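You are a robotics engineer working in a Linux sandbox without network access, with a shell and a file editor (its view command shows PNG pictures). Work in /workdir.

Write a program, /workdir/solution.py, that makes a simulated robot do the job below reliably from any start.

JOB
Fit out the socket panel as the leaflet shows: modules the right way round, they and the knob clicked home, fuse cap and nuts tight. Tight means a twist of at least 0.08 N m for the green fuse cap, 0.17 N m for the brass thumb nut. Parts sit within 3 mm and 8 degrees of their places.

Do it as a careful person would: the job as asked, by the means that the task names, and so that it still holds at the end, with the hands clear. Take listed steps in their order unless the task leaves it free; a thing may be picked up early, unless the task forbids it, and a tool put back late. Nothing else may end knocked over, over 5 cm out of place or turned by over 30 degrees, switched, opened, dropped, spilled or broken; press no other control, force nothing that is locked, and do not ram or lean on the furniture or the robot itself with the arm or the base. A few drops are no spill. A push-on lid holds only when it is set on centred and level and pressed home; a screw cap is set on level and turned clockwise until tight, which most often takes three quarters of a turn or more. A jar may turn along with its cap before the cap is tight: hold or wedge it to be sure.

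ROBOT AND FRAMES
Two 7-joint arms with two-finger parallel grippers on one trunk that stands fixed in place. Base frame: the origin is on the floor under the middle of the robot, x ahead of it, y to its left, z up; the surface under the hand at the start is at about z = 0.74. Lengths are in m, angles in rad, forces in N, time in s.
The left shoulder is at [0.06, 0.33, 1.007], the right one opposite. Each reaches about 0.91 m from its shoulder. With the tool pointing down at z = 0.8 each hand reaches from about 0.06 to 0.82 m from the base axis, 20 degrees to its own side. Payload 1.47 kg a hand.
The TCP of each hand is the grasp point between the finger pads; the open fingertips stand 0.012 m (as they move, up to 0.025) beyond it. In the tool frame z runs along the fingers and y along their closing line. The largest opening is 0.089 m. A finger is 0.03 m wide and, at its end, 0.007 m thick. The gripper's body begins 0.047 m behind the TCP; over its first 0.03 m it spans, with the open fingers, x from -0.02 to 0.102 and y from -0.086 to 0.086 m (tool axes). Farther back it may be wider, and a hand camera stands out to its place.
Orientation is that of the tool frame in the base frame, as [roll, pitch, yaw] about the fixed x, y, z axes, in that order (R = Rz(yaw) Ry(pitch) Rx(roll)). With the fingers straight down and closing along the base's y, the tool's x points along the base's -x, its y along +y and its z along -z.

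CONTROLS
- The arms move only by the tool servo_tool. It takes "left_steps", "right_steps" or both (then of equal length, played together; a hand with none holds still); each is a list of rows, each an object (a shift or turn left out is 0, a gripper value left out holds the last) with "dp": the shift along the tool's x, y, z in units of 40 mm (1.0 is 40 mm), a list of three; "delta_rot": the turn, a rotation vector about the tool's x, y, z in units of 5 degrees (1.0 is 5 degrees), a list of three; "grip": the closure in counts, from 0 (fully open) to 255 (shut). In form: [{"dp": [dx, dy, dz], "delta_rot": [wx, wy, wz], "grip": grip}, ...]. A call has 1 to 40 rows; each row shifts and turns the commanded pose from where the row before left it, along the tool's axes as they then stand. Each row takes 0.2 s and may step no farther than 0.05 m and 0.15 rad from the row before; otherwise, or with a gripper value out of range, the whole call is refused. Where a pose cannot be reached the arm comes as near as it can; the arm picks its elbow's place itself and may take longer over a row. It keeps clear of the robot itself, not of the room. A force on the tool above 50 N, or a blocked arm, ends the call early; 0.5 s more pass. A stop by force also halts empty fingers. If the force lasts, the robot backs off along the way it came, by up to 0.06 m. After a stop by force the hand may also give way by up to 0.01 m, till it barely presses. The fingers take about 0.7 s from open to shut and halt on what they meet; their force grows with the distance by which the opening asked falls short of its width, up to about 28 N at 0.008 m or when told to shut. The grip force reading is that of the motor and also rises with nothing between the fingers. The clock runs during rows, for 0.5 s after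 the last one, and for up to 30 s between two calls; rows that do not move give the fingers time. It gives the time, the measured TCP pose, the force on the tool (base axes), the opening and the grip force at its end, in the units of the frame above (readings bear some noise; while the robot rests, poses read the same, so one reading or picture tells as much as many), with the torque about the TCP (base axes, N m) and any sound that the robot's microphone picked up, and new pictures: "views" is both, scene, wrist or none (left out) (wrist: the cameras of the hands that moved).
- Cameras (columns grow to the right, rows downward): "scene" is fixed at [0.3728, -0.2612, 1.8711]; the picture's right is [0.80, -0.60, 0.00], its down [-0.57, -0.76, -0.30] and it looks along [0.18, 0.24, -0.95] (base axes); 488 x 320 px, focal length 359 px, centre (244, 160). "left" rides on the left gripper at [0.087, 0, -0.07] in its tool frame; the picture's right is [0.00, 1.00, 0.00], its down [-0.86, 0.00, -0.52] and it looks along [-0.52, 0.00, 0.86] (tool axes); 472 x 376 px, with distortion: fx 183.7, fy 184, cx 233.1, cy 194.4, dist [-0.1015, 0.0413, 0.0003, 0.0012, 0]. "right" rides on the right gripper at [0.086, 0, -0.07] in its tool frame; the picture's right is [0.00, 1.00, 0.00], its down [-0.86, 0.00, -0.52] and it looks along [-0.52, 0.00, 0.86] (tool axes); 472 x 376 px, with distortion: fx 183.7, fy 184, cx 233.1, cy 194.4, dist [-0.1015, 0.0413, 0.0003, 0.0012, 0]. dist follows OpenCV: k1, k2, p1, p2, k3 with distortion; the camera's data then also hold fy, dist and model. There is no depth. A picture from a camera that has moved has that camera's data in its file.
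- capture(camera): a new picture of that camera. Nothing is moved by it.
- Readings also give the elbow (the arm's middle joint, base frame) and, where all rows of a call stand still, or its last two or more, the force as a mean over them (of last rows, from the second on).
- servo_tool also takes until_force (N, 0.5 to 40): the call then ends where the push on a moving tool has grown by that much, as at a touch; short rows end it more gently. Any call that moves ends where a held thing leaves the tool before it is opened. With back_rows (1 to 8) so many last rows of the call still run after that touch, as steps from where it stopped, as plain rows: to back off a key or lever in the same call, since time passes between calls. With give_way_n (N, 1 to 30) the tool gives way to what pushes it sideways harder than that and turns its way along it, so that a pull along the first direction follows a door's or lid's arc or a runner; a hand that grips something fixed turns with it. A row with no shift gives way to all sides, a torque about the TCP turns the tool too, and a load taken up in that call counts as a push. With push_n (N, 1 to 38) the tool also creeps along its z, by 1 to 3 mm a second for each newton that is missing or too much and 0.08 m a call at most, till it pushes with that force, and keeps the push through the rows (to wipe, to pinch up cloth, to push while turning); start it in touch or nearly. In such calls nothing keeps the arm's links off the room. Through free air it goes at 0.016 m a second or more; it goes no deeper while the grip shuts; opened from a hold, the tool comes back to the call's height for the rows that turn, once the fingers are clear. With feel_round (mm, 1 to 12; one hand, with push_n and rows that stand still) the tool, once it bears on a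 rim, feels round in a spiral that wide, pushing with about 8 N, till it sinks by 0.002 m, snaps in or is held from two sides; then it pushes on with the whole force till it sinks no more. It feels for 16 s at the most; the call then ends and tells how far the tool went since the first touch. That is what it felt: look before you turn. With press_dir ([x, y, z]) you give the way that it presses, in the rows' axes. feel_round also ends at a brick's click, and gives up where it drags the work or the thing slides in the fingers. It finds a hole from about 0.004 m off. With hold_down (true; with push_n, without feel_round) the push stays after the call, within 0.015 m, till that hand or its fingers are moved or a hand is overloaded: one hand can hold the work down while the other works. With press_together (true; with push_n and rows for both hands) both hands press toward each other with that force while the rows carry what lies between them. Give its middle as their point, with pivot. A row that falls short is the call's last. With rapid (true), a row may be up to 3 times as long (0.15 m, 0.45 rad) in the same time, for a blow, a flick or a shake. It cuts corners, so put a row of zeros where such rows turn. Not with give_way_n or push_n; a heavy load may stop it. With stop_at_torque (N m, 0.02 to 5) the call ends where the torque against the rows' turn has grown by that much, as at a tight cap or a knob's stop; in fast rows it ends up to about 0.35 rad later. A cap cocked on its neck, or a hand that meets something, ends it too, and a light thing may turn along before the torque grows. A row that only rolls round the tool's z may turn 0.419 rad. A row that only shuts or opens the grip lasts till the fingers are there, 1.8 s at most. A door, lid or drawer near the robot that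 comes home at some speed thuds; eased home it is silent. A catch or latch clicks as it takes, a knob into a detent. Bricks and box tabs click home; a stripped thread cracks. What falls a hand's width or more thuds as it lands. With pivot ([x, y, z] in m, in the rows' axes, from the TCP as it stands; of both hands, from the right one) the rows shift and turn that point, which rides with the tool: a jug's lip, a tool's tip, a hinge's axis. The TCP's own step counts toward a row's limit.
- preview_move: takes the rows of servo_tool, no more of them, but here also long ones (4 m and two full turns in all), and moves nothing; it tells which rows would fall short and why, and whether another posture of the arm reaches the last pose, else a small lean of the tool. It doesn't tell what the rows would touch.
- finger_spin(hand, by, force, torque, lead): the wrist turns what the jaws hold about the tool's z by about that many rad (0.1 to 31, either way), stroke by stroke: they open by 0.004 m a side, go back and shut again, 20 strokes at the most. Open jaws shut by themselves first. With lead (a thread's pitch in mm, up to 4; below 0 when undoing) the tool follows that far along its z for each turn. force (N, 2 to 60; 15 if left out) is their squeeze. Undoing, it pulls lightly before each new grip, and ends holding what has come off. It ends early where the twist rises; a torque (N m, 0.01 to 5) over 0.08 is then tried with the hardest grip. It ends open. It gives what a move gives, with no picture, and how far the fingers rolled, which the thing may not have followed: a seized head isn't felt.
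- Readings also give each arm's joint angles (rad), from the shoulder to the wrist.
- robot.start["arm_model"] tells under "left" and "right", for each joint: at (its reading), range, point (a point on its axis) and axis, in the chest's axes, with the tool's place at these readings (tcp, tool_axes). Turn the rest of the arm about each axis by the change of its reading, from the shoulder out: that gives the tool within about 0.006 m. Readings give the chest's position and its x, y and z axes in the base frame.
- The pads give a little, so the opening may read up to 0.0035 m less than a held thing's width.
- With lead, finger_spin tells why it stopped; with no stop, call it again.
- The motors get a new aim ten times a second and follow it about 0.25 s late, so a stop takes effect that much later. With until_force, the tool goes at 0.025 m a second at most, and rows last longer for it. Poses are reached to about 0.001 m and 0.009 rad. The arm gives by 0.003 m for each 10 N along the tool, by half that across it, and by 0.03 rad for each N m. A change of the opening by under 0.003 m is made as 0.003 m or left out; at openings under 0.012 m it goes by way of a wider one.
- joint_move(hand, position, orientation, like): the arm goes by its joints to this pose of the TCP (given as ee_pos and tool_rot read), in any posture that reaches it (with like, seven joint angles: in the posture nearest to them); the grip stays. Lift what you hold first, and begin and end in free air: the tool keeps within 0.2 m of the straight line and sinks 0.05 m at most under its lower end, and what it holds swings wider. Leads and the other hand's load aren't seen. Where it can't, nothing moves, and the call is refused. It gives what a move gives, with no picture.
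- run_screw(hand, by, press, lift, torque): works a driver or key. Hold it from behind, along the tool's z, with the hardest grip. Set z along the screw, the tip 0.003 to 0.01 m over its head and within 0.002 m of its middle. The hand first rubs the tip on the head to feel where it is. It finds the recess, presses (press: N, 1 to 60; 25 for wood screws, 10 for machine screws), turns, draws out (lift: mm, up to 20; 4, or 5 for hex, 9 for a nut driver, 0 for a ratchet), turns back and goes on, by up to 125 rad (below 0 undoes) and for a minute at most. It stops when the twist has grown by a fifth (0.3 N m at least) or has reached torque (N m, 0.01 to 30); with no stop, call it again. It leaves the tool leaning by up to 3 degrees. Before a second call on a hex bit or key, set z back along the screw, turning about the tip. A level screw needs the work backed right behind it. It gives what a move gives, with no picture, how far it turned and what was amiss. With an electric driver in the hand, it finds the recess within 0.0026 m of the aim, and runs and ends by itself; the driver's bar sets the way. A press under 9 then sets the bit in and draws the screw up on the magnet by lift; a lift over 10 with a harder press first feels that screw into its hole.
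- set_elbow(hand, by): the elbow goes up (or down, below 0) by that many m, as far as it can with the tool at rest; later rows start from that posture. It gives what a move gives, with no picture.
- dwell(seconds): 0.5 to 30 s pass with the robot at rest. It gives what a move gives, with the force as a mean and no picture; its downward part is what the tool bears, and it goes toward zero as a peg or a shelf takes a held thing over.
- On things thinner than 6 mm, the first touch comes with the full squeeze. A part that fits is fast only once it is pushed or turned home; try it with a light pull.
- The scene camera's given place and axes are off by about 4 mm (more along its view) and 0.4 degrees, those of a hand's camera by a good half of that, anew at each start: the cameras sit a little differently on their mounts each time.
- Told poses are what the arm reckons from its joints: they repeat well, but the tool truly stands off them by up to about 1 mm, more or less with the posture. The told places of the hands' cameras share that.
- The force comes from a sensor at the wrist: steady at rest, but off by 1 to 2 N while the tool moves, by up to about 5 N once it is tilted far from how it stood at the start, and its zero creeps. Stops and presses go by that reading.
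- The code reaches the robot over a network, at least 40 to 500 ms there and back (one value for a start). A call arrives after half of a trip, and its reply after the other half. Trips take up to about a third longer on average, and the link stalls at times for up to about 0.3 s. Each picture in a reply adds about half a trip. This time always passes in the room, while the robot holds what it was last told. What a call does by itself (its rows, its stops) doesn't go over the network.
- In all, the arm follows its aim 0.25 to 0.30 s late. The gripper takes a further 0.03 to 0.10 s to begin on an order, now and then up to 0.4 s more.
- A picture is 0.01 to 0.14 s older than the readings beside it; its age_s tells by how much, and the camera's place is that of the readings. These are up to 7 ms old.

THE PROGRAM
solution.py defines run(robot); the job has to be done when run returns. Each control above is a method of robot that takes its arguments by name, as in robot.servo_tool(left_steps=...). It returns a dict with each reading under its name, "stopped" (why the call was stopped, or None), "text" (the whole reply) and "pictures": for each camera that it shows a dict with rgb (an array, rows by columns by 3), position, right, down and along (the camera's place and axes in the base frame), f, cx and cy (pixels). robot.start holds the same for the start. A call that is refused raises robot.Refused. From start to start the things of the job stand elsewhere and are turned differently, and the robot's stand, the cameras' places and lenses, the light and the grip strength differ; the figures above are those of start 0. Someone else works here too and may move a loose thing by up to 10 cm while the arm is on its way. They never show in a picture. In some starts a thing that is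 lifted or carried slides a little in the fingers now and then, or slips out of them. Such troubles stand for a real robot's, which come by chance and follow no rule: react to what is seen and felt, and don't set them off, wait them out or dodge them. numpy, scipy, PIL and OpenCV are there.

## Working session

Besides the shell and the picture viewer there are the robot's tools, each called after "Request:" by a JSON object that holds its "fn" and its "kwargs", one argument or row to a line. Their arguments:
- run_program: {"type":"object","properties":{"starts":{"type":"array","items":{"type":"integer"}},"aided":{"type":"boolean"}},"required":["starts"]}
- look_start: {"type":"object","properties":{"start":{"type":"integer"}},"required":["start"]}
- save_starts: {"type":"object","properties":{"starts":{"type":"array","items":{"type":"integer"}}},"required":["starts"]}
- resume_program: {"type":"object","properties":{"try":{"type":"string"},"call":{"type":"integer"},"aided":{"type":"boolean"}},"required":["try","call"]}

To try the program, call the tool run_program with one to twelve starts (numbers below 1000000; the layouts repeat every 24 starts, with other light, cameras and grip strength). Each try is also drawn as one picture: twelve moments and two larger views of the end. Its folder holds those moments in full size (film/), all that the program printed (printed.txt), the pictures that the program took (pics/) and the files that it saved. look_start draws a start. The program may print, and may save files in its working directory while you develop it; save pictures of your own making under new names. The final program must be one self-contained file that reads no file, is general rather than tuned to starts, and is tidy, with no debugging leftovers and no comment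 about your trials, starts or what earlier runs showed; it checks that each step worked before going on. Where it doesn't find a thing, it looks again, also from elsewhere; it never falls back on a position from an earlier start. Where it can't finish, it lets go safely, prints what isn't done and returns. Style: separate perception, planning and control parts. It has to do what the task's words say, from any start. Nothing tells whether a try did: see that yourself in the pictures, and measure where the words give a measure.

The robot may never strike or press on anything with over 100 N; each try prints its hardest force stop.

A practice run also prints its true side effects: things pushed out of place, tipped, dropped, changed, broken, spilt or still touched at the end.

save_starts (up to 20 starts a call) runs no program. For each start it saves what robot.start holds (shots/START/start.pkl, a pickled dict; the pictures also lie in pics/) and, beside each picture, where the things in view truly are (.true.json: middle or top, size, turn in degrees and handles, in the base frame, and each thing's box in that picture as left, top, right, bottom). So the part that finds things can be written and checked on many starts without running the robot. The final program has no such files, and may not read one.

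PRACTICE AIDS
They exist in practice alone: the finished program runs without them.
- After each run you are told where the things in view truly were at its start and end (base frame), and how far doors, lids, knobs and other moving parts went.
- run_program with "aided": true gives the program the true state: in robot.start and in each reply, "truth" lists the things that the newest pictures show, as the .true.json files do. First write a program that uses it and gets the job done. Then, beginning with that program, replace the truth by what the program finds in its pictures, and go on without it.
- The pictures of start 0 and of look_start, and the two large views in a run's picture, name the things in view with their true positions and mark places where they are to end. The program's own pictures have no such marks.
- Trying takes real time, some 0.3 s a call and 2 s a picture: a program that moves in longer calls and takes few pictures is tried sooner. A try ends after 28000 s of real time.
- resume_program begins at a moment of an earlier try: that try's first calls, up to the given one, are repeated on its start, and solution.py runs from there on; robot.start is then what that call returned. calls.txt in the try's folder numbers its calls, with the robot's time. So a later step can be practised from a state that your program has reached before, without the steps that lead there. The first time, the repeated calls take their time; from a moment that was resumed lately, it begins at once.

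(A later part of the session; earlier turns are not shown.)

```bash
cd /workdir && cat src/50_job.py
```

```text
# ======================================================================================================
# The job
# ======================================================================================================

PARTS = {SOCKET: 3, CHARGER: 1, TIMER: 1, WHITE_SWITCH: 4, RED_SWITCH: 1, PILOT: 1, KNOB: 1, FUSE_STAND: 1,
         CAP: 1, NARROW_PLATE: 1, WIDE_PLATE: 1, NUT: 4}

# For the left hand, in the panel's frame: the TCP's place and height, the hand's twist and its lean.
SURVEY = [(-0.12, 0.10, 0.90, 110, 0), (0.02, 0.07, 0.90, 10, 0), (0.04, 0.18, 0.90, -110, 0),
          (0.24, 0.39, 0.90, 0, 30), (0.06, 0.34, 0.90, 0, 30), (-0.12, 0.32, 0.90, 0, 15)]


class GivenUp(Exception):
    """A step cannot be done."""


class Job:
    def __init__(self, robot):
        self.robot = robot
        self.arms = {side: Arm(robot, side) for side in SIDES}
        self.wanted = {**PARTS, FUSE: 1}
        self.bench = None
        self.done = []
        self.random = np.random.default_rng(0)
        self.held = None  # the part in a hand, with its grasp

    # ---- getting about

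    def travel(self, arm, goal, room, opening=None, load=None):
        """Brings the arm to the goal, with the other one parked. load holds the points of a held part."""
        for other in self.arms.values():
            if other is not arm:
                self.park(other, room)
        self.route(arm, goal, room, opening, load)

    @staticmethod
    def route(arm, goal, room, opening=None, load=None):
        route = plan_route(arm.chain, arm.joints, arm.pose, goal, room, opening or arm.opening, load)
        if route is None:
            raise Mishap(f"there is no clear way for the {arm.side} arm")
        rise, swings = route
        if rise:
            arm.rise(rise)
        if opening and abs(opening - arm.opening) > 2 * MM:
            arm.set_opening(opening)
        for pose, joints in swings:
            arm.swing(pose, joints)
        if arm.aim.p[2] > goal.p[2]:
            arm.move(goal, rest=1)
        arm.trim(goal, 4 * MM, 3 * DEG, 1)

    def park(self, arm, room):
        if not arm.parked:
            self.route(arm, Pose(hand_turn(0, 0), PARKING[arm.side]), room)
            arm.parked = True

    # ---- looking

    def look_round(self, arm, wander=0.0):
        """Views of this arm's half of the bench and of the panel, taken up to wander to the side of the usual."""
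        room, views = Room(self.bench), []
        mirror = 1 if arm.side == "left" else -1
        for far, left, z, twisted, lean in SURVEY:
            place = np.r_[self.bench.panel((far, mirror * (left - wander * self.random.random()), 0))[:2], z]
            yaw = azimuth(arm.side, place) + mirror * twisted * DEG
            self.travel(arm, Pose(hand_turn(yaw, lean * DEG), place), room, FULL_OPENING)
            views.append(arm.look())
        return views

    def survey(self):
        """Finds the panel, calibrates the hand cameras on it, and finds the parts."""
        views = [View(self.robot.start["pictures"]["scene"])] + [arm.start_view for arm in self.arms.values()]
        for arm in self.arms.values():
            place = np.array([0.42, 0.8 * SHOULDERS[arm.side][1], 1.04])
            towards = azimuth(arm.side, place)
            arm.move(Pose(turn(wrap(towards - azimuth(arm.side, arm.aim.p)) * EZ) @ arm.aim.R, place))
            ready = Pose(hand_turn(towards, 0), place)
            arm.swing(ready, arm.chain.posture(ready))
        panel = find_panel(views) or find_panel(views + [arm.look() for arm in self.arms.values()])
        if panel is None:
            raise GivenUp("the panel was not found")
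        self.bench, views, panels = Bench(panel), [], []
        for arm in self.arms.values():
            own = self.look_round(arm)
            arm.mount, panel = calibrate(own, self.bench.panel)
            views += own
            panels.append(np.r_[panel.p, heading(panel.R[:, 0])])
        self.bench = Bench(level_pose(*np.mean(panels, axis=0)))
        self.bench.find_parts(PARTS, views, self.bench.panel.p, 1.5)
        self.bench.find_surroundings(views)

    def look_at(self, point, direction, distance, part=None):
        """A view of the point, or of the part there; no two of them are taken from quite the same direction."""
        room, direction = Room(self.bench), unit(unit(direction) + self.random.normal(0, 0.1, 3))
        side, pose = plan_look(point, direction, distance, self.arms["left"].camera, room, self.bench.heights(part))
        self.travel(self.arms[side], pose, room, FULL_OPENING)
        return self.arms[side].look()

    def look_closely(self, point, spread, distance):
        """Three views of the point from all round, each about spread off the vertical."""
        return [self.look_at(point, EZ + spread * side, distance) for side in circle(2000, 0, count=3)]

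    def find_in(self, kind, views, near, radius):
        """Looks for parts of the kind about the point near, on the bench and then on other things."""
        if kind is FUSE and self.bench.sees_fuse_in_stand(views):
            return True
        if self.bench.find_parts({kind: self.wanted[kind]}, views, near, radius):
            return True
        guesses = [] if kind in PLATES else self.bench.perches(kind, views, near)[:3]
        return any(self.bench.find_perched(guess, self.look_closely(guess.centre, 0.55, 0.19)) for guess in guesses)

    def search(self, kind, near=None):
        """Looks for parts of the kind: first around the point near, then all over the bench."""
        if near is not None:
            near = np.r_[near[:2], TABLE_Z]
            if self.find_in(kind, self.look_closely(near, 0.35, 0.27), near, 0.25):
                return
        views = [view for arm in self.arms.values() for view in self.look_round(arm, 0.08)]
        self.find_in(kind, views, self.bench.panel.p if near is None else near, 1.5)

    def lose(self, part):
        """Forgets a part that is not where it was thought to be, and looks for it."""
        self.bench.loose.remove(part)
        self.search(part.kind, part.centre)

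    def inspect(self, part):
        """Looks at the part from one side after another until its way round is known."""
        for _ in range(8):
            if part.sure:
                return
            face = part.pose.R[:, 2]
            if part.kind.marks and face[2] < -0.5:
                break
            if part.kind.round and abs(face[2]) > 0.5:
                direction = EZ + 0.7 * unit(SHOULDERS["left"] - part.centre)
            else:
                direction = EZ if part.kind is PILOT else 1.2 * EZ + face
            if not find_again(part, self.bench.view_of(part, self.look_at(part.centre, direction, 0.16, part))):
                self.lose(part)
                raise Mishap(f"the {part.kind.name} is not where it was")
            orient(part)

    # ---- taking and putting down

    def confirm(self, part, view):
        """Checks in a view from close by that the part still lies where and as it was planned."""
        before, view = part.pose, self.bench.view_of(part, view)
        if not find_again(part, view):
            self.lose(part)
            raise Mishap(f"the {part.kind.name} is not where it was")
        if np.linalg.norm(part.pose.p - before.p) > 7 * MM:
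            part.views, part.sure = [view], part.kind in (*PLATES, FUSE)
            raise Mishap(f"the {part.kind.name} has been moved")
        if part.kind.marks and part.upright and face_evidence(part.kind, part.pose, [view]) < 0:
            part.views = [view]
            orient(part)
            if np.linalg.norm(turn_vector(before.R.T @ part.pose.R)) > 30 * DEG:
                raise Mishap(f"the {part.kind.name} lies another way round")

    def approach(self, part, grasp, room):
        """Brings the open fingers round the part; gives the pose that they were aimed at."""
        arm = self.arms[grasp.side]
        self.travel(arm, (part.pose * grasp.hold).shifted(HOVER * EZ), room, grasp.opening)
        if not part.perched:
            self.confirm(part.stand or part, arm.look())
        if part.stand:
            part.pose.p = part.stand.pose(FUSE_IN_STAND.p)
        goal = part.pose * grasp.hold
        above = goal.shifted((part.corners[:, 2].max() + 6 * MM - goal(finger_points(grasp.opening))[:, 2].min()) * EZ)
        arm.move(above, rest=1)
        arm.trim(above)
        thin = np.ptp(part.corners[:, 2]) < 7 * MM  # then the fingertips have to stand on the bench
        if arm.feel_down(goal.shifted(-2 * MM * thin * EZ), 5, 2 * MM if thin else 4 * MM):
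            if arm.pose.p[2] - goal.p[2] > (6 if part.perched else 3) * MM:
                raise Mishap(f"the fingers met something on their way to the {part.kind.name}")
            if not thin:
                arm.rise(MM)
        return goal

    def pick(self, part, grasp, room):
        """Takes the part and lifts it."""
        arm = self.arms[grasp.side]
        goal = self.approach(part, grasp, room)
        arm.set_opening(0)
        if part.stand:
            part.stand, self.bench.fuse_in_stand = None, False
            self.bench.loose.append(part)
        if arm.opening < 0.5 * part.kind.size.min() if grasp.askew else abs(arm.opening - grasp.width) > 4 * MM:
            arm.set_opening(max(grasp.opening, arm.opening + 4 * MM))
            arm.rise()
            self.lose(part)
            raise Mishap(f"the fingers did not close on the {part.kind.name} as planned")
        stood_off = goal.R.T @ (arm.pose.p - goal.p) * (1, 0, 1)  # the pads centre the part between them
        grasp.hold, grasp.width = grasp.hold * Pose(p=stood_off), arm.opening
        if part.kind in PLATES and arm.opening < 0.02 and abs(grasp.hold.R[1, 1]) < 0.5:  # held by its faces
            face, pad = part.pose.R[:, 2], goal.R[:, 1]
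            grasp.hold = part.pose.turned(turn_onto(face, pad * np.sign(pad @ face)), part.centre).inverse() * goal
        if part.perched and arm.feel_down(arm.aim.shifted(0.02 * EZ), 7):
            arm.set_opening(max(grasp.opening, arm.opening + 4 * MM))
            raise Mishap(f"what was taken for the {part.kind.name} does not come away")
        self.held = part, grasp
        arm.rise(0.03)

    def carry(self, part, grasp, end, height, room):
        """Brings the held part to this height over its end pose and looks how it is held; gives the view."""
        arm = self.arms[grasp.side]
        load = grasp.hold.inverse()(part.kind.skin)
        self.travel(arm, end.shifted(height * EZ) * grasp.hold, room, load=load)
        if arm.opening < 0.5 * grasp.width:
            raise Mishap(f"the {part.kind.name} has slipped out")
        view = arm.look()
        part.pose = find_held(part.kind, arm.pose * grasp.hold.inverse(), view)
        grasp.hold = part.pose.inverse() * arm.pose
        return view

    def let_go(self, grasp, gap, aside=0.0):
        arm = self.arms[grasp.side]
        arm.set_opening(grasp.width + 2 * gap)
        self.held = None
        arm.move(arm.aim.shifted(HOVER * EZ + aside), step=0.02)

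    def set_down(self, part, grasp, end, room):
        """Puts the held part on the bench. A plate that is held on edge is tipped onto its back."""
        arm, unsure = self.arms[grasp.side], (20 if grasp.askew else 6) * MM
        self.carry(part, grasp, end, 0.03, room)
        goal, floor = end * grasp.hold, end(part.kind.body.corners)[:, 2].min()
        if not arm.feel_down(goal.shifted(8 * MM * EZ), 5):
            arm.feel_down(goal.shifted(-unsure * EZ), 3, 2 * MM)
        if arm.pose.p[2] - goal.p[2] > unsure + 6 * MM:
            raise Mishap(f"something lies where the {part.kind.name} was to be put down")
        part.pose = resting(part.kind, end.R, (arm.pose * grasp.hold.inverse())(part.kind.body.centre), floor)
        part.views, part.sure = [], part.sure and not grasp.askew
        on_edge = part.kind in PLATES and abs(end.R[2, 2]) < 0.5
        self.let_go(grasp, 6 * MM, -0.06 * on_edge * end.R[:, 2] * (1, 1, 0))
        if grasp.askew:
            self.lose(part)

    def put_aside(self, part, grasp, failed):
        """Puts the held part on the bench wherever there is room, and looks how it has come to lie."""
        room, grasp.askew = Room(self.bench, part, failed), True
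        places = plan_setting_down(part.kind, grasp, lean_to_camera(self.arms[grasp.side].pose), room, 12)
        if not places:
            raise GivenUp(f"there is no place to put down the {part.kind.name}")
        failed.append(places[0][1] * grasp.hold)
        self.set_down(part, grasp, places[0][1], room)
        failed.pop()

    # ---- fitting

    def offer(self, part, grasp, seat, end, room):
        """Lowers the held part onto its seat until it bears; gives the tool's pose for the part fully home."""
        arm, entry = self.arms[grasp.side], (seat.rim - seat.foot) * MM
        in_panel = self.bench.panel.inverse() * end
        view = self.carry(part, grasp, end, entry + 0.016, room)
        view = view.behind([(part.kind.shape, part.pose)])
        panel = self.bench.locate_panel(view, seat.pose.p, 0.3 if part.kind in PLATES else 0.11)
        home = panel * in_panel * grasp.hold
        above = home.shifted((entry + 4 * MM) * EZ)
        arm.move(above, step=0.01, rest=1)
        if part.kind in PLATES:
            arm.trim(above, 0.4 * MM, 0.15 * DEG, 4)
        else:
            arm.trim(above)
        arm.heard = ""
        arm.feel_down(home.shifted(-4 * MM * EZ), 4, 2 * MM)
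        return home

    def insert(self, part, grasp, seat, end, room):
        """Brings the held part into the mouth of its seat; gives the pose that the part has when it is home."""
        arm = self.arms[grasp.side]
        for _ in range(3):
            home = self.offer(part, grasp, seat, end, room)
            if arm.pose.p[2] - home.p[2] > seat.entered * MM or seat.kind is NUT:
                arm.feel_in(10, 4)
            if arm.pose.p[2] - home.p[2] < seat.entered * MM:
                return home * grasp.hold.inverse()
            arm.rise(0.02)
        raise Mishap(f"{seat} did not go in")

    def feel_seated(self, part, seat):
        """Checks with the shut fingertips that the part is down in its seat, and presses one home that clicks."""
        room = Room(self.bench)
        side, pose = plan_touch(part.pose(part.kind.shape.high * EZ), room)
        arm = self.arms[side]
        self.travel(arm, pose.shifted(0.03 * EZ), room, MM)
        touched = arm.feel_down(pose.shifted(-8 * MM * EZ), 3, 3 * MM)
        if touched and seat.fastening == "click":
            arm.press(38, 2.6)
            arm.ease_off()
        proud = arm.pose.p[2] - pose.p[2]
        arm.rise()
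        if not touched:
            self.lose(part)
            raise Mishap(f"{seat} is not in its place")
        if proud > 2 * MM:
            part.pose = part.pose.shifted(proud * EZ)
            raise Mishap(f"{seat} is not fully down")

    def stroke(self, part, grasp, seat, turned, angle, step, torque):
        """Turns a part on its thread by half a turn; gives how far it went and whether the twist has risen to torque.

        The stroke begins and ends with the fingers across the panel, where they have room to open.
        """
        arm, lead = self.arms[grasp.side], seat.pitch * MM / (2 * np.pi)
        height = part.kind.grip_height * MM + fingertip(grasp.width) + max(2 * np.pi * seat.turns - turned, 0) * lead
        start = Pose(hand_turn(heading(self.bench.panel.R[:, 0]) + angle / 2, 0), part.pose.p + height * EZ)
        if not arm.reach_round(start, grasp.width + 6.5 * MM, 9 * MM):
            return 0.0, False
        rolled, risen = arm.wring(angle, angle * lead, step, torque)
        if arm.opening < 0.5 * grasp.width:
            raise Mishap(f"{seat} is gone")
        return rolled, risen

    def screw_home(self, part, grasp, seat):
        """Turns the held part down until it twice stands its torque; if that comes too soon or never, takes it off."""
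        arm, full = self.arms[grasp.side], 2 * np.pi * seat.turns
        turned, stood = 0.0, 0
        for _ in range(2 * seat.turns + 8):
            step = 0.4 if turned < full - 4 else 0.12
            margin = 1.5 if turned < full + 4 else 1.2  # weak fingers slip before they reach the first
            rolled, risen = self.stroke(part, grasp, seat, turned, np.pi, step, margin * seat.torque)
            turned, stood = turned + rolled, stood + 1 if risen else 0
            if stood == 2:
                break
        if stood == 2 and turned > 0.85 * full:
            return self.let_go(grasp, 3 * MM)
        for left in np.arange(min(turned, full), -2 * np.pi, -np.pi):
            self.stroke(part, grasp, seat, left, -np.pi, 0.4, 1.0)
        if arm.go(arm.aim.shifted(0.012 * EZ), step=3 * MM, until_force=6):
            raise Mishap(f"{seat} did not screw down")
        self.let_go(grasp, 3 * MM)
        raise GivenUp(f"{seat} is stuck on its thread")

    def fit(self, part, grasp, seat, end, room):
        """Brings the held part home in its seat and lets go of it."""
        arm = self.arms[grasp.side]
        part.pose = self.insert(part, grasp, seat, end, room)
        if seat.fastening == "thread":
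            return self.screw_home(part, grasp, seat)
        if seat.fastening == "click":
            for _ in range(2):
                if "snap" not in arm.heard:
                    arm.press(38, 2.6)
            arm.ease_off()
        self.let_go(grasp, 3.5 * MM)
        if part.kind not in PLATES and "snap" not in arm.heard:
            self.feel_seated(part, seat)

    # ---- the steps of the leaflet

    def next_part(self, seat):
        """The loose part for the seat; the fuse is given as it stands in its stand."""
        def sought():
            return FUSE_STAND if seat.kind is FUSE and self.bench.fuse_in_stand else seat.kind

        for _ in range(3):
            if not self.bench.of_kind(sought()):
                self.search(sought())
        if not self.bench.of_kind(sought()):
            raise GivenUp(f"the {seat.kind.name} was not found")
        in_front = np.array([self.bench.panel.p[0] - 0.16, 0, TABLE_Z])
        part = min(self.bench.of_kind(sought()), key=lambda p: np.linalg.norm(p.centre - in_front) - p.perched)
        return Part(FUSE, part.pose * FUSE_IN_STAND, sure=True, stand=part) if part.kind is FUSE_STAND else part

    def recover(self, failed):
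        """Lifts the hands clear; puts down a part that is still held, and looks for one that has fallen."""
        for arm in self.arms.values():
            if not arm.parked:
                arm.aim = arm.pose
                arm.rise(0.03)
        for part in [part for part in self.bench.loose if part.perched and not self.held]:
            self.lose(part)
        if self.held:
            part, grasp = self.held
            arm = self.arms[grasp.side]
            part.pose = arm.pose * grasp.hold.inverse()
            if arm.opening > 0.5 * grasp.width:
                return self.put_aside(part, grasp, failed)
            self.held = None
            self.lose(part)

    def advance(self, seat, failed):
        """Makes the next move with a part for the seat; tells whether the part is now fitted.

        The pose that the hand is on its way to is kept in failed until it has done its work there.
        """
        part = self.next_part(seat)
        self.inspect(part)
        room = Room(self.bench, part.stand or part, failed)
        move = plan_move(part, seat, room)
        if move is None:
            raise GivenUp(f"the {part.kind.name} is out of reach")
        failed.append(part.pose * move.grasp.hold)
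        self.pick(part, move.grasp, room)
        failed.pop()
        if move.end is None:
            self.put_aside(part, move.grasp, failed)
            return False
        failed.append(move.end * move.grasp.hold)
        if move.seats:
            self.fit(part, move.grasp, seat, move.end, room)
            self.bench.loose.remove(part)
        else:
            self.set_down(part, move.grasp, move.end, room)
        failed.pop()
        return move.seats

    def fill(self, seat):
        """Does one step of the leaflet."""
        troubled, failed = False, []
        for _ in range(16):
            try:
                if troubled:
                    self.recover(failed)
                troubled = False
                if self.advance(seat, failed):
                    self.bench.fitted.append((seat.kind, seat.pose))
                    self.wanted[seat.kind] -= 1
                    self.done.append(seat)
                    return
            except Mishap as mishap:
                print(f"Trying again: {mishap}.")
                troubled = True
        raise GivenUp(f"{seat} could not be fitted")

    def release(self):
        """Lowers a part that is still held until it bears, and lets go of it."""
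        if self.held:
            grasp = self.held[1]
            arm = self.arms[grasp.side]
            arm.aim = arm.pose
            arm.feel_down(arm.pose.shifted((TABLE_Z - arm.pose.p[2]) * EZ), 3)
            self.let_go(grasp, 6 * MM)

    def finish(self):
        """Leaves both hands empty and clear of the work."""
        steps = [self.release] + [lambda arm=arm: self.park(arm, Room(self.bench)) for arm in self.arms.values()]
        for step in steps if self.bench else ():
            try:
                step()
            except Mishap as mishap:
                print(f"While clearing away: {mishap}.")


def run(robot):
    job = Job(robot)
    try:
        job.survey()
        for seat in LEAFLET:
            job.fill(seat)
    except (GivenUp, Mishap) as reason:
        print(f"Stopping: {reason}.")
    job.finish()
    left = [seat.kind.name for seat in LEAFLET if seat not in job.done]
    print("Not fitted: " + ", ".join(left) + "." if left else "The panel is fitted out.")
```

```bash
cd /workdir && cat src/40_control.py src/30_plan.py
```

```text
# ======================================================================================================
# Control
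# ======================================================================================================

STILL = {"dp": [0, 0, 0]}


class Mishap(Exception):
    """Something has not gone as planned; the step may be tried again."""


class Arm:
    """One arm. aim is the pose that it has been asked for, pose the one that it reads."""

    def __init__(self, robot, side):
        self.robot, self.side = robot, side
        self.mount, self.camera = np.zeros(6), None
        self.parked, self.heard = False, ""
        self._read(robot.start)
        self.aim = self.pose
        self.chain = Chain(robot.start, side, self.pose)
        self.start_view = self._view(robot.start)

    def _read(self, reply):
        angles, place = reply[self.side + "_tool_rot"], reply[self.side + "_ee_pos"]
        self.pose = Pose(Rotation.from_euler("xyz", angles).as_matrix(), place)
        self.joints = np.array(reply[self.side + "_joint angles"])
        self.opening = reply[self.side + "_gripper_width"]
        self.heard += " " + str(reply.get("heard", ""))
        self.stopped = reply["stopped"]
        self.parked = False
        if self.stopped:
            self.aim = self.pose

    def _view(self, reply):
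        view = View(reply["pictures"][self.side], self.mount, self.pose, self.opening)
        self.camera = self.pose.inverse() * view.pose
        return view

    def _stop(self):
        return Mishap(f"the {self.side} arm was {self.stopped.split(';')[0]}")

    def look(self):
        return self._view(self.robot.capture(camera=self.side))

    def rows(self, rows, **options):
        """Plays the rows; tells whether they ran to their end."""
        for first in range(0, len(rows), 40):
            self._read(self.robot.servo_tool(**{self.side + "_steps": rows[first:first + 40]}, **options))
            if self.stopped:
                return False
        return True

    def _straight(self, goal, step=0.04):
        """The rows that take the aim straight to the goal."""
        change, self.aim = self.aim.inverse() * goal, goal
        turning = turn_vector(change.R)
        count = int(max(np.linalg.norm(change.p) / step, np.linalg.norm(turning) / 0.13)) + 1
        return [{"dp": (turn(-k * turning / count) @ change.p / count / 0.04).tolist(),
                 "delta_rot": (turning / count / (5 * DEG)).tolist()} for k in range(count)]

    def _rolling(self, angle, step=0.4):
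        """The rows that roll the aim about the tool's z."""
        self.aim, count = self.aim * Pose(turn(angle * EZ)), int(abs(angle) / step) + 1
        return [{"delta_rot": [0, 0, angle / count / (5 * DEG)]}] * count

    def go(self, goal, step=0.04, rest=0, **options):
        """Moves straight to the goal; tells whether it came there without a stop."""
        return self.rows(self._straight(goal, step) + [STILL] * rest, **options)

    def move(self, goal, **options):
        if not self.go(goal, **options):
            raise self._stop()

    def rise(self, by=HOVER):
        self.move(self.aim.shifted(by * EZ), step=0.02)

    def _joint_move(self, pose, joints, splits=2):
        """One move by the joints; where the robot refuses it, it is made in two halves."""
        try:
            self.aim = pose
            self._read(self.robot.joint_move(hand=self.side, position=pose.p.tolist(), like=joints.tolist(),
                                             orientation=Rotation.from_matrix(pose.R).as_euler("xyz").tolist()))
        except self.robot.Refused as refusal:
            self.aim = self.pose
            if not splits:
                raise Mishap(f"the {self.side} arm refused a move: {refusal}") from None
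            halfway = (self.joints + joints) / 2
            self._joint_move(self.chain.follow(halfway)[0], halfway, splits - 1)
            if not self.stopped:
                self._joint_move(pose, joints, splits - 1)

    def swing(self, goal, joints):
        """Goes to the goal by the joints, to end in this posture. If something is in the way, it goes back."""
        before = self.pose, self.joints
        self._joint_move(goal, joints)
        if self.stopped:
            stop = self._stop()
            if "left the tool" not in self.stopped:
                self._joint_move(*before)
            raise stop

    def trim(self, goal, shift=1.3 * MM, angle=0.7 * DEG, tries=2):
        """Takes out what the arm stands off the goal."""
        def off_by(most_shift, most_angle):
            return (np.linalg.norm((self.pose.p - goal.p) * (1, 1, 0.5)) > most_shift
                    or np.linalg.norm(turn_vector(self.pose.R.T @ goal.R)) > most_angle)

        for _ in range(tries):
            if off_by(shift, angle):
                self.aim = self.pose
                self.move(goal, rest=1)
        if off_by(4 * MM, 3 * DEG):
            self.aim = self.pose
            raise Mishap(f"the {self.side} arm falls short of its goal")

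    def feel_down(self, goal, force=4, step=4 * MM):
        """Goes to the goal unless it touches something first; tells whether it did touch."""
        if self.go(goal, step=step, until_force=force):
            return False
        if "force" not in self.stopped:
            raise self._stop()
        return True

    def _push(self, seconds, **options):
        down = self.pose.R.T @ -EZ
        self.rows([STILL] * round(seconds / 0.2), press_dir=down.round(4).tolist(), **options)
        self.aim = self.pose

    def feel_in(self, force, radius):
        """Feels round on a rim until the held part sinks in."""
        self._push(1, push_n=force, feel_round=radius)
        if not self.stopped:
            self.ease_off()

    def press(self, force, seconds):
        """Presses down, giving way to all sides."""
        self._push(seconds, push_n=force, give_way_n=min(force, 2))

    def ease_off(self):
        self.press(1, 1.6)

    def set_opening(self, opening):
        self.rows([{"grip": closure(opening)}])

    def reach_round(self, goal, opening, lift):
        """Opens the fingers and rolls them, lifted, to the goal; tells whether they came there."""
        back = twist(self.side, self.aim) - twist(self.side, goal)
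        rows = [{"grip": closure(opening)}] + self._straight(goal.shifted(lift * EZ) * Pose(turn(-back * EZ)))
        return self.rows(rows + [STILL] + self._rolling(back) + self._straight(goal) + [STILL])

    def wring(self, angle, sink, step, torque):
        """Shuts the fingers and rolls them clockwise; gives how far, and whether the twist has risen to torque.

        Both are done in one call, so that the twist counts from its reading with the fingers open.
        """
        before = twist(self.side, self.pose)
        rows = [{"grip": closure(0)}] + self._straight(self.aim.shifted(-sink * EZ)) + self._rolling(angle, step)
        self.rows(rows, stop_at_torque=torque)
        return before - twist(self.side, self.pose), "torque" in (self.stopped or "")


def closure(opening):
    return int(np.clip(round(255 * (1 - opening / FULL_OPENING)), 0, 255))


# ======================================================================================================
# Planning
# ======================================================================================================

SIDES = ("left", "right")
SHOULDERS = {"left": np.array([0.06, 0.33, 1.007]), "right": np.array([0.06, -0.33, 1.007])}
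PARKING = {"left": np.array([0.33, 0.33, 1.0]), "right": np.array([0.33, -0.33, 1.0])}
RELAY_COST = 1.0  # the cost of putting a part down and taking it up again; all costs are in this unit
HOVER = 0.045


def hand_turn(yaw, lean):
    """The tool's axes with its camera on the side yaw and the fingers leaning by lean toward that side."""
    cy, sy, cl, sl = np.cos(yaw), np.sin(yaw), np.cos(lean), np.sin(lean)
    return np.array([[cy * cl, sy, cy * sl], [sy * cl, -cy, sy * sl], [sl, 0, -cl]])


def yaw_of(pose):
    return heading(pose.R[:, 1]) + np.pi / 2


def lean_of(pose):
    return angle_between(pose.R[:, 2], -EZ)


def lean_to_camera(pose):
    return float(np.arcsin(np.clip(pose.R[2, 0], -1, 1)))


def azimuth(side, point):
    return heading(point - SHOULDERS[side])


def twist(side, pose):
    """About how far the last joint stands from the middle of its range."""
    return wrap(yaw_of(pose) - azimuth(side, pose.p))


def strain(side, pose):
    """Near 0 for a pose that the arm takes with ease, over 1 for one at its limits."""
    wrist = pose.p - 0.247 * pose.R[:, 2]
    offset = wrist - SHOULDERS[side]
    along = offset @ pose.R[:, 2]
    across = np.sqrt(max(offset @ offset - along ** 2, 0))
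    stretch, twisted = np.hypot(along, across - 0.076), abs(twist(side, pose))
    lean = lean_of(pose)
    from_other_hand = np.linalg.norm(wrist - PARKING[side] * (1, -1, 1))
    beyond = max(stretch - 0.627, 0.5 * (0.29 - across), 0.3 * (0.25 - offset[0]), 0.5 * (0.29 - from_other_hand),
                 0.1 * (twisted - 160 * DEG + 0.5 * lean), 0.1 * (lean - 14 * DEG - twisted) * (lean > 55 * DEG), 0)
    return (beyond / 0.012) ** 2 + 0.1 * (twisted / np.pi) ** 2 + 0.05 * (stretch / 0.63) ** 6 + max(0.4 - across, 0)


class Room:
    """The heights that a hand has to keep above while it deals with one part, and the poses that have failed."""

    def __init__(self, bench, without=None, failed=()):
        self.failed = list(failed)
        known, clutter = bench.heights(without), bench.clutter.copy()
        for part in bench.loose:
            cv2.fillConvexPoly(clutter, MAP.outline(part.centre + (part.corners - part.centre) * 1.8), TABLE_Z, shift=4)
        self.panel, self.rack = bench.panel, bench.rack
        self.tight = self._widened(np.maximum(known, clutter), 2 * MM)
        self.roomy = self._widened(self.tight, 6 * MM)
        self.wide = self._widened(self.roomy, 6 * MM)
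        self._space = None

    @staticmethod
    def _widened(heights, by):
        size = 2 * round(by / MAP.cell) + 1
        return cv2.dilate(heights, cv2.getStructuringElement(cv2.MORPH_ELLIPSE, (size, size)))

    @staticmethod
    def depth(heights, points):
        """How far the points reach under the heights; below 0 where they are clear."""
        return float((heights[MAP.index(points)] - points[:, 2]).max())

    def effort(self, side, pose):
        """The strain of coming down to the pose, and more where a pose like it has failed."""
        failures = sum(np.linalg.norm(other.p - pose.p) < 0.03
                       and np.linalg.norm(turn_vector(other.R.T @ pose.R)) < 20 * DEG for other in self.failed)
        return max(strain(side, pose), strain(side, pose.shifted(HOVER * EZ))) + 0.6 * failures

    def crowding(self, pose, opening, load=None):
        """Near 0 where the hand and the points of its load are well clear, over 1 where they would touch."""
        fingers, body = pose(finger_points(opening)), pose(HAND_BODY)
        touching = max(self.depth(self.tight, fingers), self.depth(self.roomy, body) + 2 * MM)
        if load is not None:
            touching = max(touching, self.depth(self.tight, pose(load)) - 1.5 * MM)
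        near = max(self.depth(self.roomy, fingers), self.depth(self.wide, body) + 10 * MM)
        return 2 * np.sqrt(max(touching, 0) / MM) + 0.3 * np.clip(near / (5 * MM), 0, 1)

    def headroom(self, pose, opening, load=None):
        """How much higher the hand has to be to travel safely."""
        points = np.vstack([finger_points(opening), HAND_BODY] + ([] if load is None else [load]))
        points = pose(points)
        return max(self.depth(self.roomy, points), TABLE_Z + 0.026 - points[:, 2].min()) + 0.018

    def free_spots(self):
        """Places on the bench in front of the panel that both arms reach, with their costs, best first."""
        if self._space is None:
            self._space = ndimage.distance_transform_edt(self.tight < TABLE_Z + MM) * MAP.cell
        spots = [np.array([self.panel.p[0] - back, y, TABLE_Z])
                 for back in (0.13, 0.16, 0.19, 0.22) for y in np.arange(-0.16, 0.161, 0.04)]
        costs = [(max(0.075 - self._space[MAP.index(spot)], 0) / 0.03) ** 2
                 + np.linalg.norm(spot - (self.panel.p[0] - 0.16, 0, TABLE_Z)) for spot in spots]
        return sorted(zip(costs, spots), key=lambda entry: entry[0])


class Chain:
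    """The joints of an arm, as the robot describes them at its start."""

    def __init__(self, start, side, tool):
        model = start["arm_model"][side]
        chest = Pose(np.transpose(start["chest axes"]), start["chest position"])
        self.side, self.tool = side, tool
        self.points, self.axes = chest(model["point"]), unit(model["axis"]) @ chest.R.T
        self.zero = np.array(model["at"])
        self.low, self.high = np.transpose(model["range"]) + [[0.12], [-0.12]]
        self.low[5] = -35 * DEG  # bent back any farther, the hand comes near the forearm

    def follow(self, joints):
        """The tool's pose at these joint angles, and its rates of shift and turn with each of them."""
        link, points, axes = Pose(), [], []
        for point, axis, angle in zip(self.points, self.axes, joints - self.zero):
            points.append(link(point))
            axes.append(link.R @ axis)
            link = link * Pose().turned(turn(angle * axis), point)
        tool = link * self.tool
        return tool, np.hstack([np.cross(axes, tool.p - np.array(points)), axes]).T

    def settle(self, pose, joints, wanted, weights):
        """The joint angles for the pose that lie nearest to the wanted ones, and how badly they do."""
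        scale = np.array([300, 300, 300, 100, 100, 100])

        def misfit(q):
            tool = self.follow(q)[0]
            return np.r_[scale * np.r_[tool.p - pose.p, turn_vector(tool.R @ pose.R.T)], weights * (q - wanted)]

        found = least_squares(misfit, np.clip(joints, self.low, self.high), bounds=(self.low, self.high),
                              jac=lambda q: np.vstack([scale[:, None] * self.follow(q)[1], np.diag(weights)]),
                              ftol=1e-4, max_nfev=60)
        return found.x, found.cost

    def posture(self, pose, near=None):
        """The joint angles for the pose with the elbow straight up and the wrist's joints far from their ends."""
        sense = -self.axes[0, 2]
        guess = np.array([-sense * azimuth(self.side, pose.p), 0.5, 0, 1.8, 0, 1, sense * twist(self.side, pose)])
        guesses = [guess + bend * np.eye(7)[4] for bend in (0, -1.2, 1.2)] if near is None else [near]
        weights = np.array([0.01, 0.01, 1, 0.01, 0.35, 0.01, 0.12])
        return min((self.settle(pose, q, np.zeros(7), weights) for q in guesses), key=lambda found: found[1])[0]


def plan_route(chain, joints, start, goal, room, opening, load=None):
    """A way from start to goal: how far to rise first, and the poses and postures to swing through then.

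    The last of these poses lies straight over the goal.
    """
    heights = np.array([0, 0.012, 0.025, 0.04, 0.06, 0.09, 0.13])
    final = chain.posture(goal)
    firsts = [chain.settle(start.shifted(h * EZ), joints, joints, np.full(7, 0.3))[0] for h in heights]
    lasts = [chain.posture(goal.shifted(h * EZ), final) for h in heights]

    def shortfall(a, b):
        steps = np.linspace(a, b, int(np.abs(b - a).max() / (6 * DEG) + np.abs(b - a)[:4].max() / (3 * DEG)) + 2)
        return max(0.0, *(room.headroom(chain.follow(q)[0], opening, load) for q in steps))

    best = np.inf, None
    for i, j in sorted(np.ndindex(len(heights), len(heights)), key=lambda ij: heights[list(ij)].sum()):
        if heights[i] + heights[j] >= best[0]:
            break
        cost = heights[i] + heights[j] + 50 * shortfall(firsts[i], lasts[j])
        if cost < best[0]:
            best = cost, (heights[i], [(goal.shifted(heights[j] * EZ), lasts[j])])
    if best[0] > 0.3:
        middle = Pose(hand_turn(0, 0), (0.47, 0.5 * SHOULDERS[chain.side][1], 1.0))
        over = chain.posture(middle)
        cost = 0.3 + 50 * (shortfall(firsts[-2], over) + shortfall(over, lasts[-2]))
        if cost < best[0]:
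            best = cost, (heights[-2], [(middle, over), (goal.shifted(heights[-2] * EZ), lasts[-2])])
    return best[1] if best[0] < 1 else None


def plan_look(point, direction, distance, camera, room, heights):
    """An arm and a pose from which its camera sees the point over the heights, about from the direction."""
    options = []
    for yaw in np.arange(24) * 15 * DEG:
        for lean in np.array([-15, 0, 15, 30, 45, 60]) * DEG:
            R = hand_turn(yaw, lean)
            for aim in (-0.35, 0, 0.2):
                sight = R @ camera.R @ unit((0, aim, 1))
                hidden = room.depth(heights, point - 5 * MM * EZ - np.outer(np.arange(0.01, 0.09, 0.004), sight))
                miss = 3 * angle_between(-sight, direction) ** 2 + 0.2 * abs(aim) + np.clip(hidden / 0.01, 0, 1.5)
                for farther in (1, 1.25, 1.6) if miss < 4 else ():
                    pose = Pose(R, point - sight * distance * farther - R @ camera.p)
                    options += [(miss + farther + strain(side, pose), side, pose) for side in SIDES]
    best = np.inf, None, None
    for cost, side, pose in sorted(options, key=lambda option: option[0]):
        if cost >= best[0]:
            break
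        cost += 100 * max(room.headroom(pose, FULL_OPENING), 0)
        if cost < best[0]:
            best = cost, side, pose
    return best[1:]


def plan_touch(point, room):
    """An arm and a pose in which its shut fingertips stand on the point."""
    poses = [Pose(hand_turn(yaw, 0), point + fingertip(0) * EZ) for yaw in np.arange(24) * 15 * DEG]
    return min(((side, pose) for side in SIDES for pose in poses),
               key=lambda option: room.effort(*option) + room.crowding(option[1].shifted(5 * MM * EZ), 0))


@dataclass(eq=False)
class Grasp:
    """A way to take a part; hold is the tool's pose in the part's frame."""
    side: str
    hold: Pose
    width: float
    opening: float
    cost: float
    askew: bool = False


@dataclass(eq=False)
class Move:
    """A grasp and the pose that the part is to be brought to: in its seat, on the bench, or None for anywhere."""
    grasp: Grasp
    end: Pose
    cost: float
    seats: bool


def pinch(middle, yaw, lean, low, contact, width):
    """The tool's pose with the pads on a part at the height contact and their lowest corner at low."""
    R, slope, depth = hand_turn(yaw, lean), max(np.tan(abs(lean)), 1e-6), contact - low
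    cover = min(depth / slope, 30 * MM / np.cos(lean) - depth * slope) - depth * slope
    way = 1 if lean >= 0 else -1
    corner = np.r_[middle[:2] - way * cover / 2 * np.array([np.cos(yaw), np.sin(yaw)]), low]
    return Pose(R, corner - R @ (-way * 15 * MM, 0, fingertip(width)))


def pinches(part, leans, grip_height, slides, askew):
    """Yields tool poses on the part, each with the width between the pads, a cost and whether it is askew."""
    kind, corners = part.kind, part.pose(part.kind.body.corners)
    foot, top = corners[:, 2].min(), corners[:, 2].max()
    low = foot + grip_height if grip_height else max(foot + (0.1 if kind is FUSE else 1.5) * MM, top - 20 * MM)
    on_its_side = kind.round and abs(part.pose.R[2, 2]) < 0.5
    contact = part.centre[2] if on_its_side else low + 0.65 * (top - low)
    base = heading(part.pose.R[:, 2] if abs(part.pose.R[2, 2]) < 0.5 else part.pose.R[:, 0])
    for step in range(24):
        yaw, off = base + step * 15 * DEG, min(step % 6, -step % 6) if on_its_side or not kind.round else 0
        ahead, across = hand_turn(yaw, 0).T[:2]
        span = (part.corners - part.centre) @ across
        width = np.ptp(span)
        awkward = width > (2 * kind.size[0] if kind is FUSE else np.ptp(corners @ across) + MM)
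        if (askew or not off) and width < 0.07:
            for lean in leans:
                for slide in slides:
                    middle = part.centre + slide * ahead + (span.min() + width / 2) * across
                    cost = 0.6 * lean ** 2 + 10 * abs(slide) + 0.3 * awkward + (0.5 + 0.15 * off if off else 0)
                    yield pinch(middle, yaw, lean, low, contact, width), width, cost, bool(off)


def rib_pinches(plate):
    """Tool poses on the rib between the two middle windows of the wide plate."""
    for yaw in heading(plate.pose.R[:, 0]) + np.array([0, np.pi]):
        for lean in np.array([0, 10, 20, 30]) * DEG:
            pose = pinch(plate.centre, yaw, lean, plate.pose.p[2] + MM, plate.centre[2] + 2 * MM, 13 * MM)
            yield pose, 13 * MM, 0.6 * lean ** 2, False


def rate_grasps(part, candidates, room):
    """The candidates as grasps of either arm, best first."""
    grasps, back = [], part.pose.inverse()
    for pose, width, cost, askew in candidates:
        efforts = {side: room.effort(side, pose) for side in SIDES}
        if min(efforts.values()) > 4:
            continue
        closed = room.crowding(pose, width)
        crowding, opening = min((max(closed, room.crowding(pose, width + 2 * gap)) + extra, width + 2 * gap)
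                                for gap, extra in ((7 * MM, 0), (4.5 * MM, 0.1), (2.5 * MM, 0.35)))
        grasps += [Grasp(side, back * pose, width, opening, cost + crowding + efforts[side], askew) for side in SIDES]
    return sorted(grasps, key=lambda grasp: grasp.cost)


def plan_seating(part, seat, room):
    """The best move that takes the part straight to its seat, or None."""
    kind, target = part.kind, room.panel * seat.pose
    if part.upright:
        leans = {FUSE: (0, 10, 20, 30, 40), NARROW_PLATE: (0, 8, 15), WIDE_PLATE: (0, 8, 15)}.get(kind, (0,))
        slides = (0, -12, 12) if kind in PLATES else (0,) if kind.round else (0, -5, 5)
        candidates = pinches(part, np.array(leans) * DEG, kind.grip_height * MM,
                             np.array(slides) * MM, False)
    elif kind is FUSE:
        candidates = pinches(part, np.array([60, 66, 72]) * DEG, 0, [-11 * MM], False)
    else:
        return None
    ends = [target * level_pose(0, 0, 0, yaw) for yaw in np.arange(24 if kind.round else 1) * 15 * DEG]
    best = None
    for grasp in rate_grasps(part, candidates, room):
        if best and grasp.cost >= best.cost:
            break
        for end in ends:
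            pose = end * grasp.hold
            cost = grasp.cost + room.effort(grasp.side, pose)
            if lean_of(pose) < 70 * DEG and (best is None or cost < best.cost):
                cost += room.crowding(pose, grasp.width + 6 * MM)
                if best is None or cost < best.cost:
                    best = Move(grasp, end, cost, True)
    return best


def plan_setting_down(kind, grasp, lean, room, count):
    """Costs and poses, best first, in which the hand can set its part down while it leans by lean."""
    load, options, spots = grasp.hold.inverse()(kind.skin), [], room.free_spots()[:count]
    if kind in PLATES and room.rack and not grasp.askew:
        spots.append((-0.3, room.rack((-4 * MM, 0, RACK.high[2]))))
    for spot_cost, spot in spots:
        for yaw in heading(room.panel.R[:, 0]) + np.arange(24) * 15 * DEG:
            R = hand_turn(yaw, lean) @ grasp.hold.R.T
            if kind in PLATES and R[:, 1] @ room.panel.R[:, 1] < 0.985:
                continue
            end = resting(kind, R, spot, spot[2])
            pose = end * grasp.hold
            cost = spot_cost + room.effort(grasp.side, pose)
            if cost < 3:
                options.append((cost + room.crowding(pose, grasp.width + 10 * MM, load), end))
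    return sorted(options, key=lambda option: option[0])


def standing_up_grasps(part, room):
    """The grasps in which a quarter turn about the closing line, camera upward, brings the part's top nearer to up."""
    def suits(pose, width, *_):
        top, camera_side = part.pose.R[:, 2], turn(yaw_of(pose) * EZ)[:, 0]
        over_bench = (pose(finger_points(width)) @ camera_side).min() - (part.corners @ camera_side).min()
        return over_bench > 2.5 * MM and (top @ camera_side > 0.9 or top[2] < -0.9)

    candidates = pinches(part, np.array([-25, -18]) * DEG, 1.5 * MM, np.arange(0, 14, 2.6) * MM, False)
    return rate_grasps(part, [candidate for candidate in candidates if suits(*candidate)], room)


def plan_rescue(part, room):
    """The move that takes a perched part as well as it can be got at, or None."""
    kind, height = part.kind, np.ptp(part.corners[:, 2])
    candidates = [(*rib[:3], True) for rib in rib_pinches(part)] if kind is WIDE_PLATE and part.upright else []
    for share in (0, 0.3, 0.5, 0.7):
        candidates += [(pose, width + 3 * MM, cost + share, True) for pose, width, cost, _ in pinches(
            part, np.array([0, 15, 30]) * DEG, share * height, np.array([0, -6, 6]) * MM, kind not in PLATES)]
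    return next((Move(grasp, None, grasp.cost, False) for grasp in rate_grasps(part, candidates, room)), None)


def cost_to_go(part, seat, room):
    """About what it will cost to bring the part to its seat."""
    move = plan_seating(part, seat, room)
    costs = [move.cost if move else np.inf]
    if not part.upright and part.kind is not FUSE:
        relays = 2 if part.pose.R[2, 2] < -0.9 else 1
        costs += [relays * RELAY_COST + grasp.cost for grasp in standing_up_grasps(part, room)[:1]]
    return min(costs + [6.0])


def plan_move(part, seat, room):
    """The next move for the part: to its seat, or to the bench in front of the panel on the way there."""
    if part.perched:
        return plan_rescue(part, room)
    best = plan_seating(part, seat, room)
    if best and (best.cost < RELAY_COST or (part.kind is FUSE and part.upright)):
        return best
    kind = part.kind
    if kind in PLATES:
        candidates = rib_pinches(part) if kind is WIDE_PLATE else pinches(
            part, np.array([15, 25, 35]) * DEG, MM, np.array([0, -20, 20]) * MM, False)
    else:
        candidates = pinches(part, np.arange(0, 51, 10) * DEG, 0, np.array([0, -5, 5]) * MM, True)
    ways = [(grasp, 0) for grasp in rate_grasps(part, candidates, room)[:3]]
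    if not part.upright and kind is not FUSE:
        ways = [(grasp, np.pi / 2) for grasp in standing_up_grasps(part, room)[:3]] + ways
    at_present = cost_to_go(part, seat, room)
    for grasp, tip in ways:
        lean = lean_to_camera(part.pose * grasp.hold) + tip
        least = grasp.cost + RELAY_COST + (0 if tip or part.upright or kind is FUSE else RELAY_COST)
        for cost, end in plan_setting_down(kind, grasp, lean, room, 12 if tip or kind in PLATES else 5)[:20]:
            if best and least + cost > best.cost - 0.45:
                break
            afterwards = cost_to_go(Part(kind, end), seat, room)
            cost += grasp.cost + RELAY_COST + afterwards
            if (tip or afterwards < at_present - 0.2) and (best is None or cost < best.cost):
                best = Move(grasp, end, cost, False)
    return best
```

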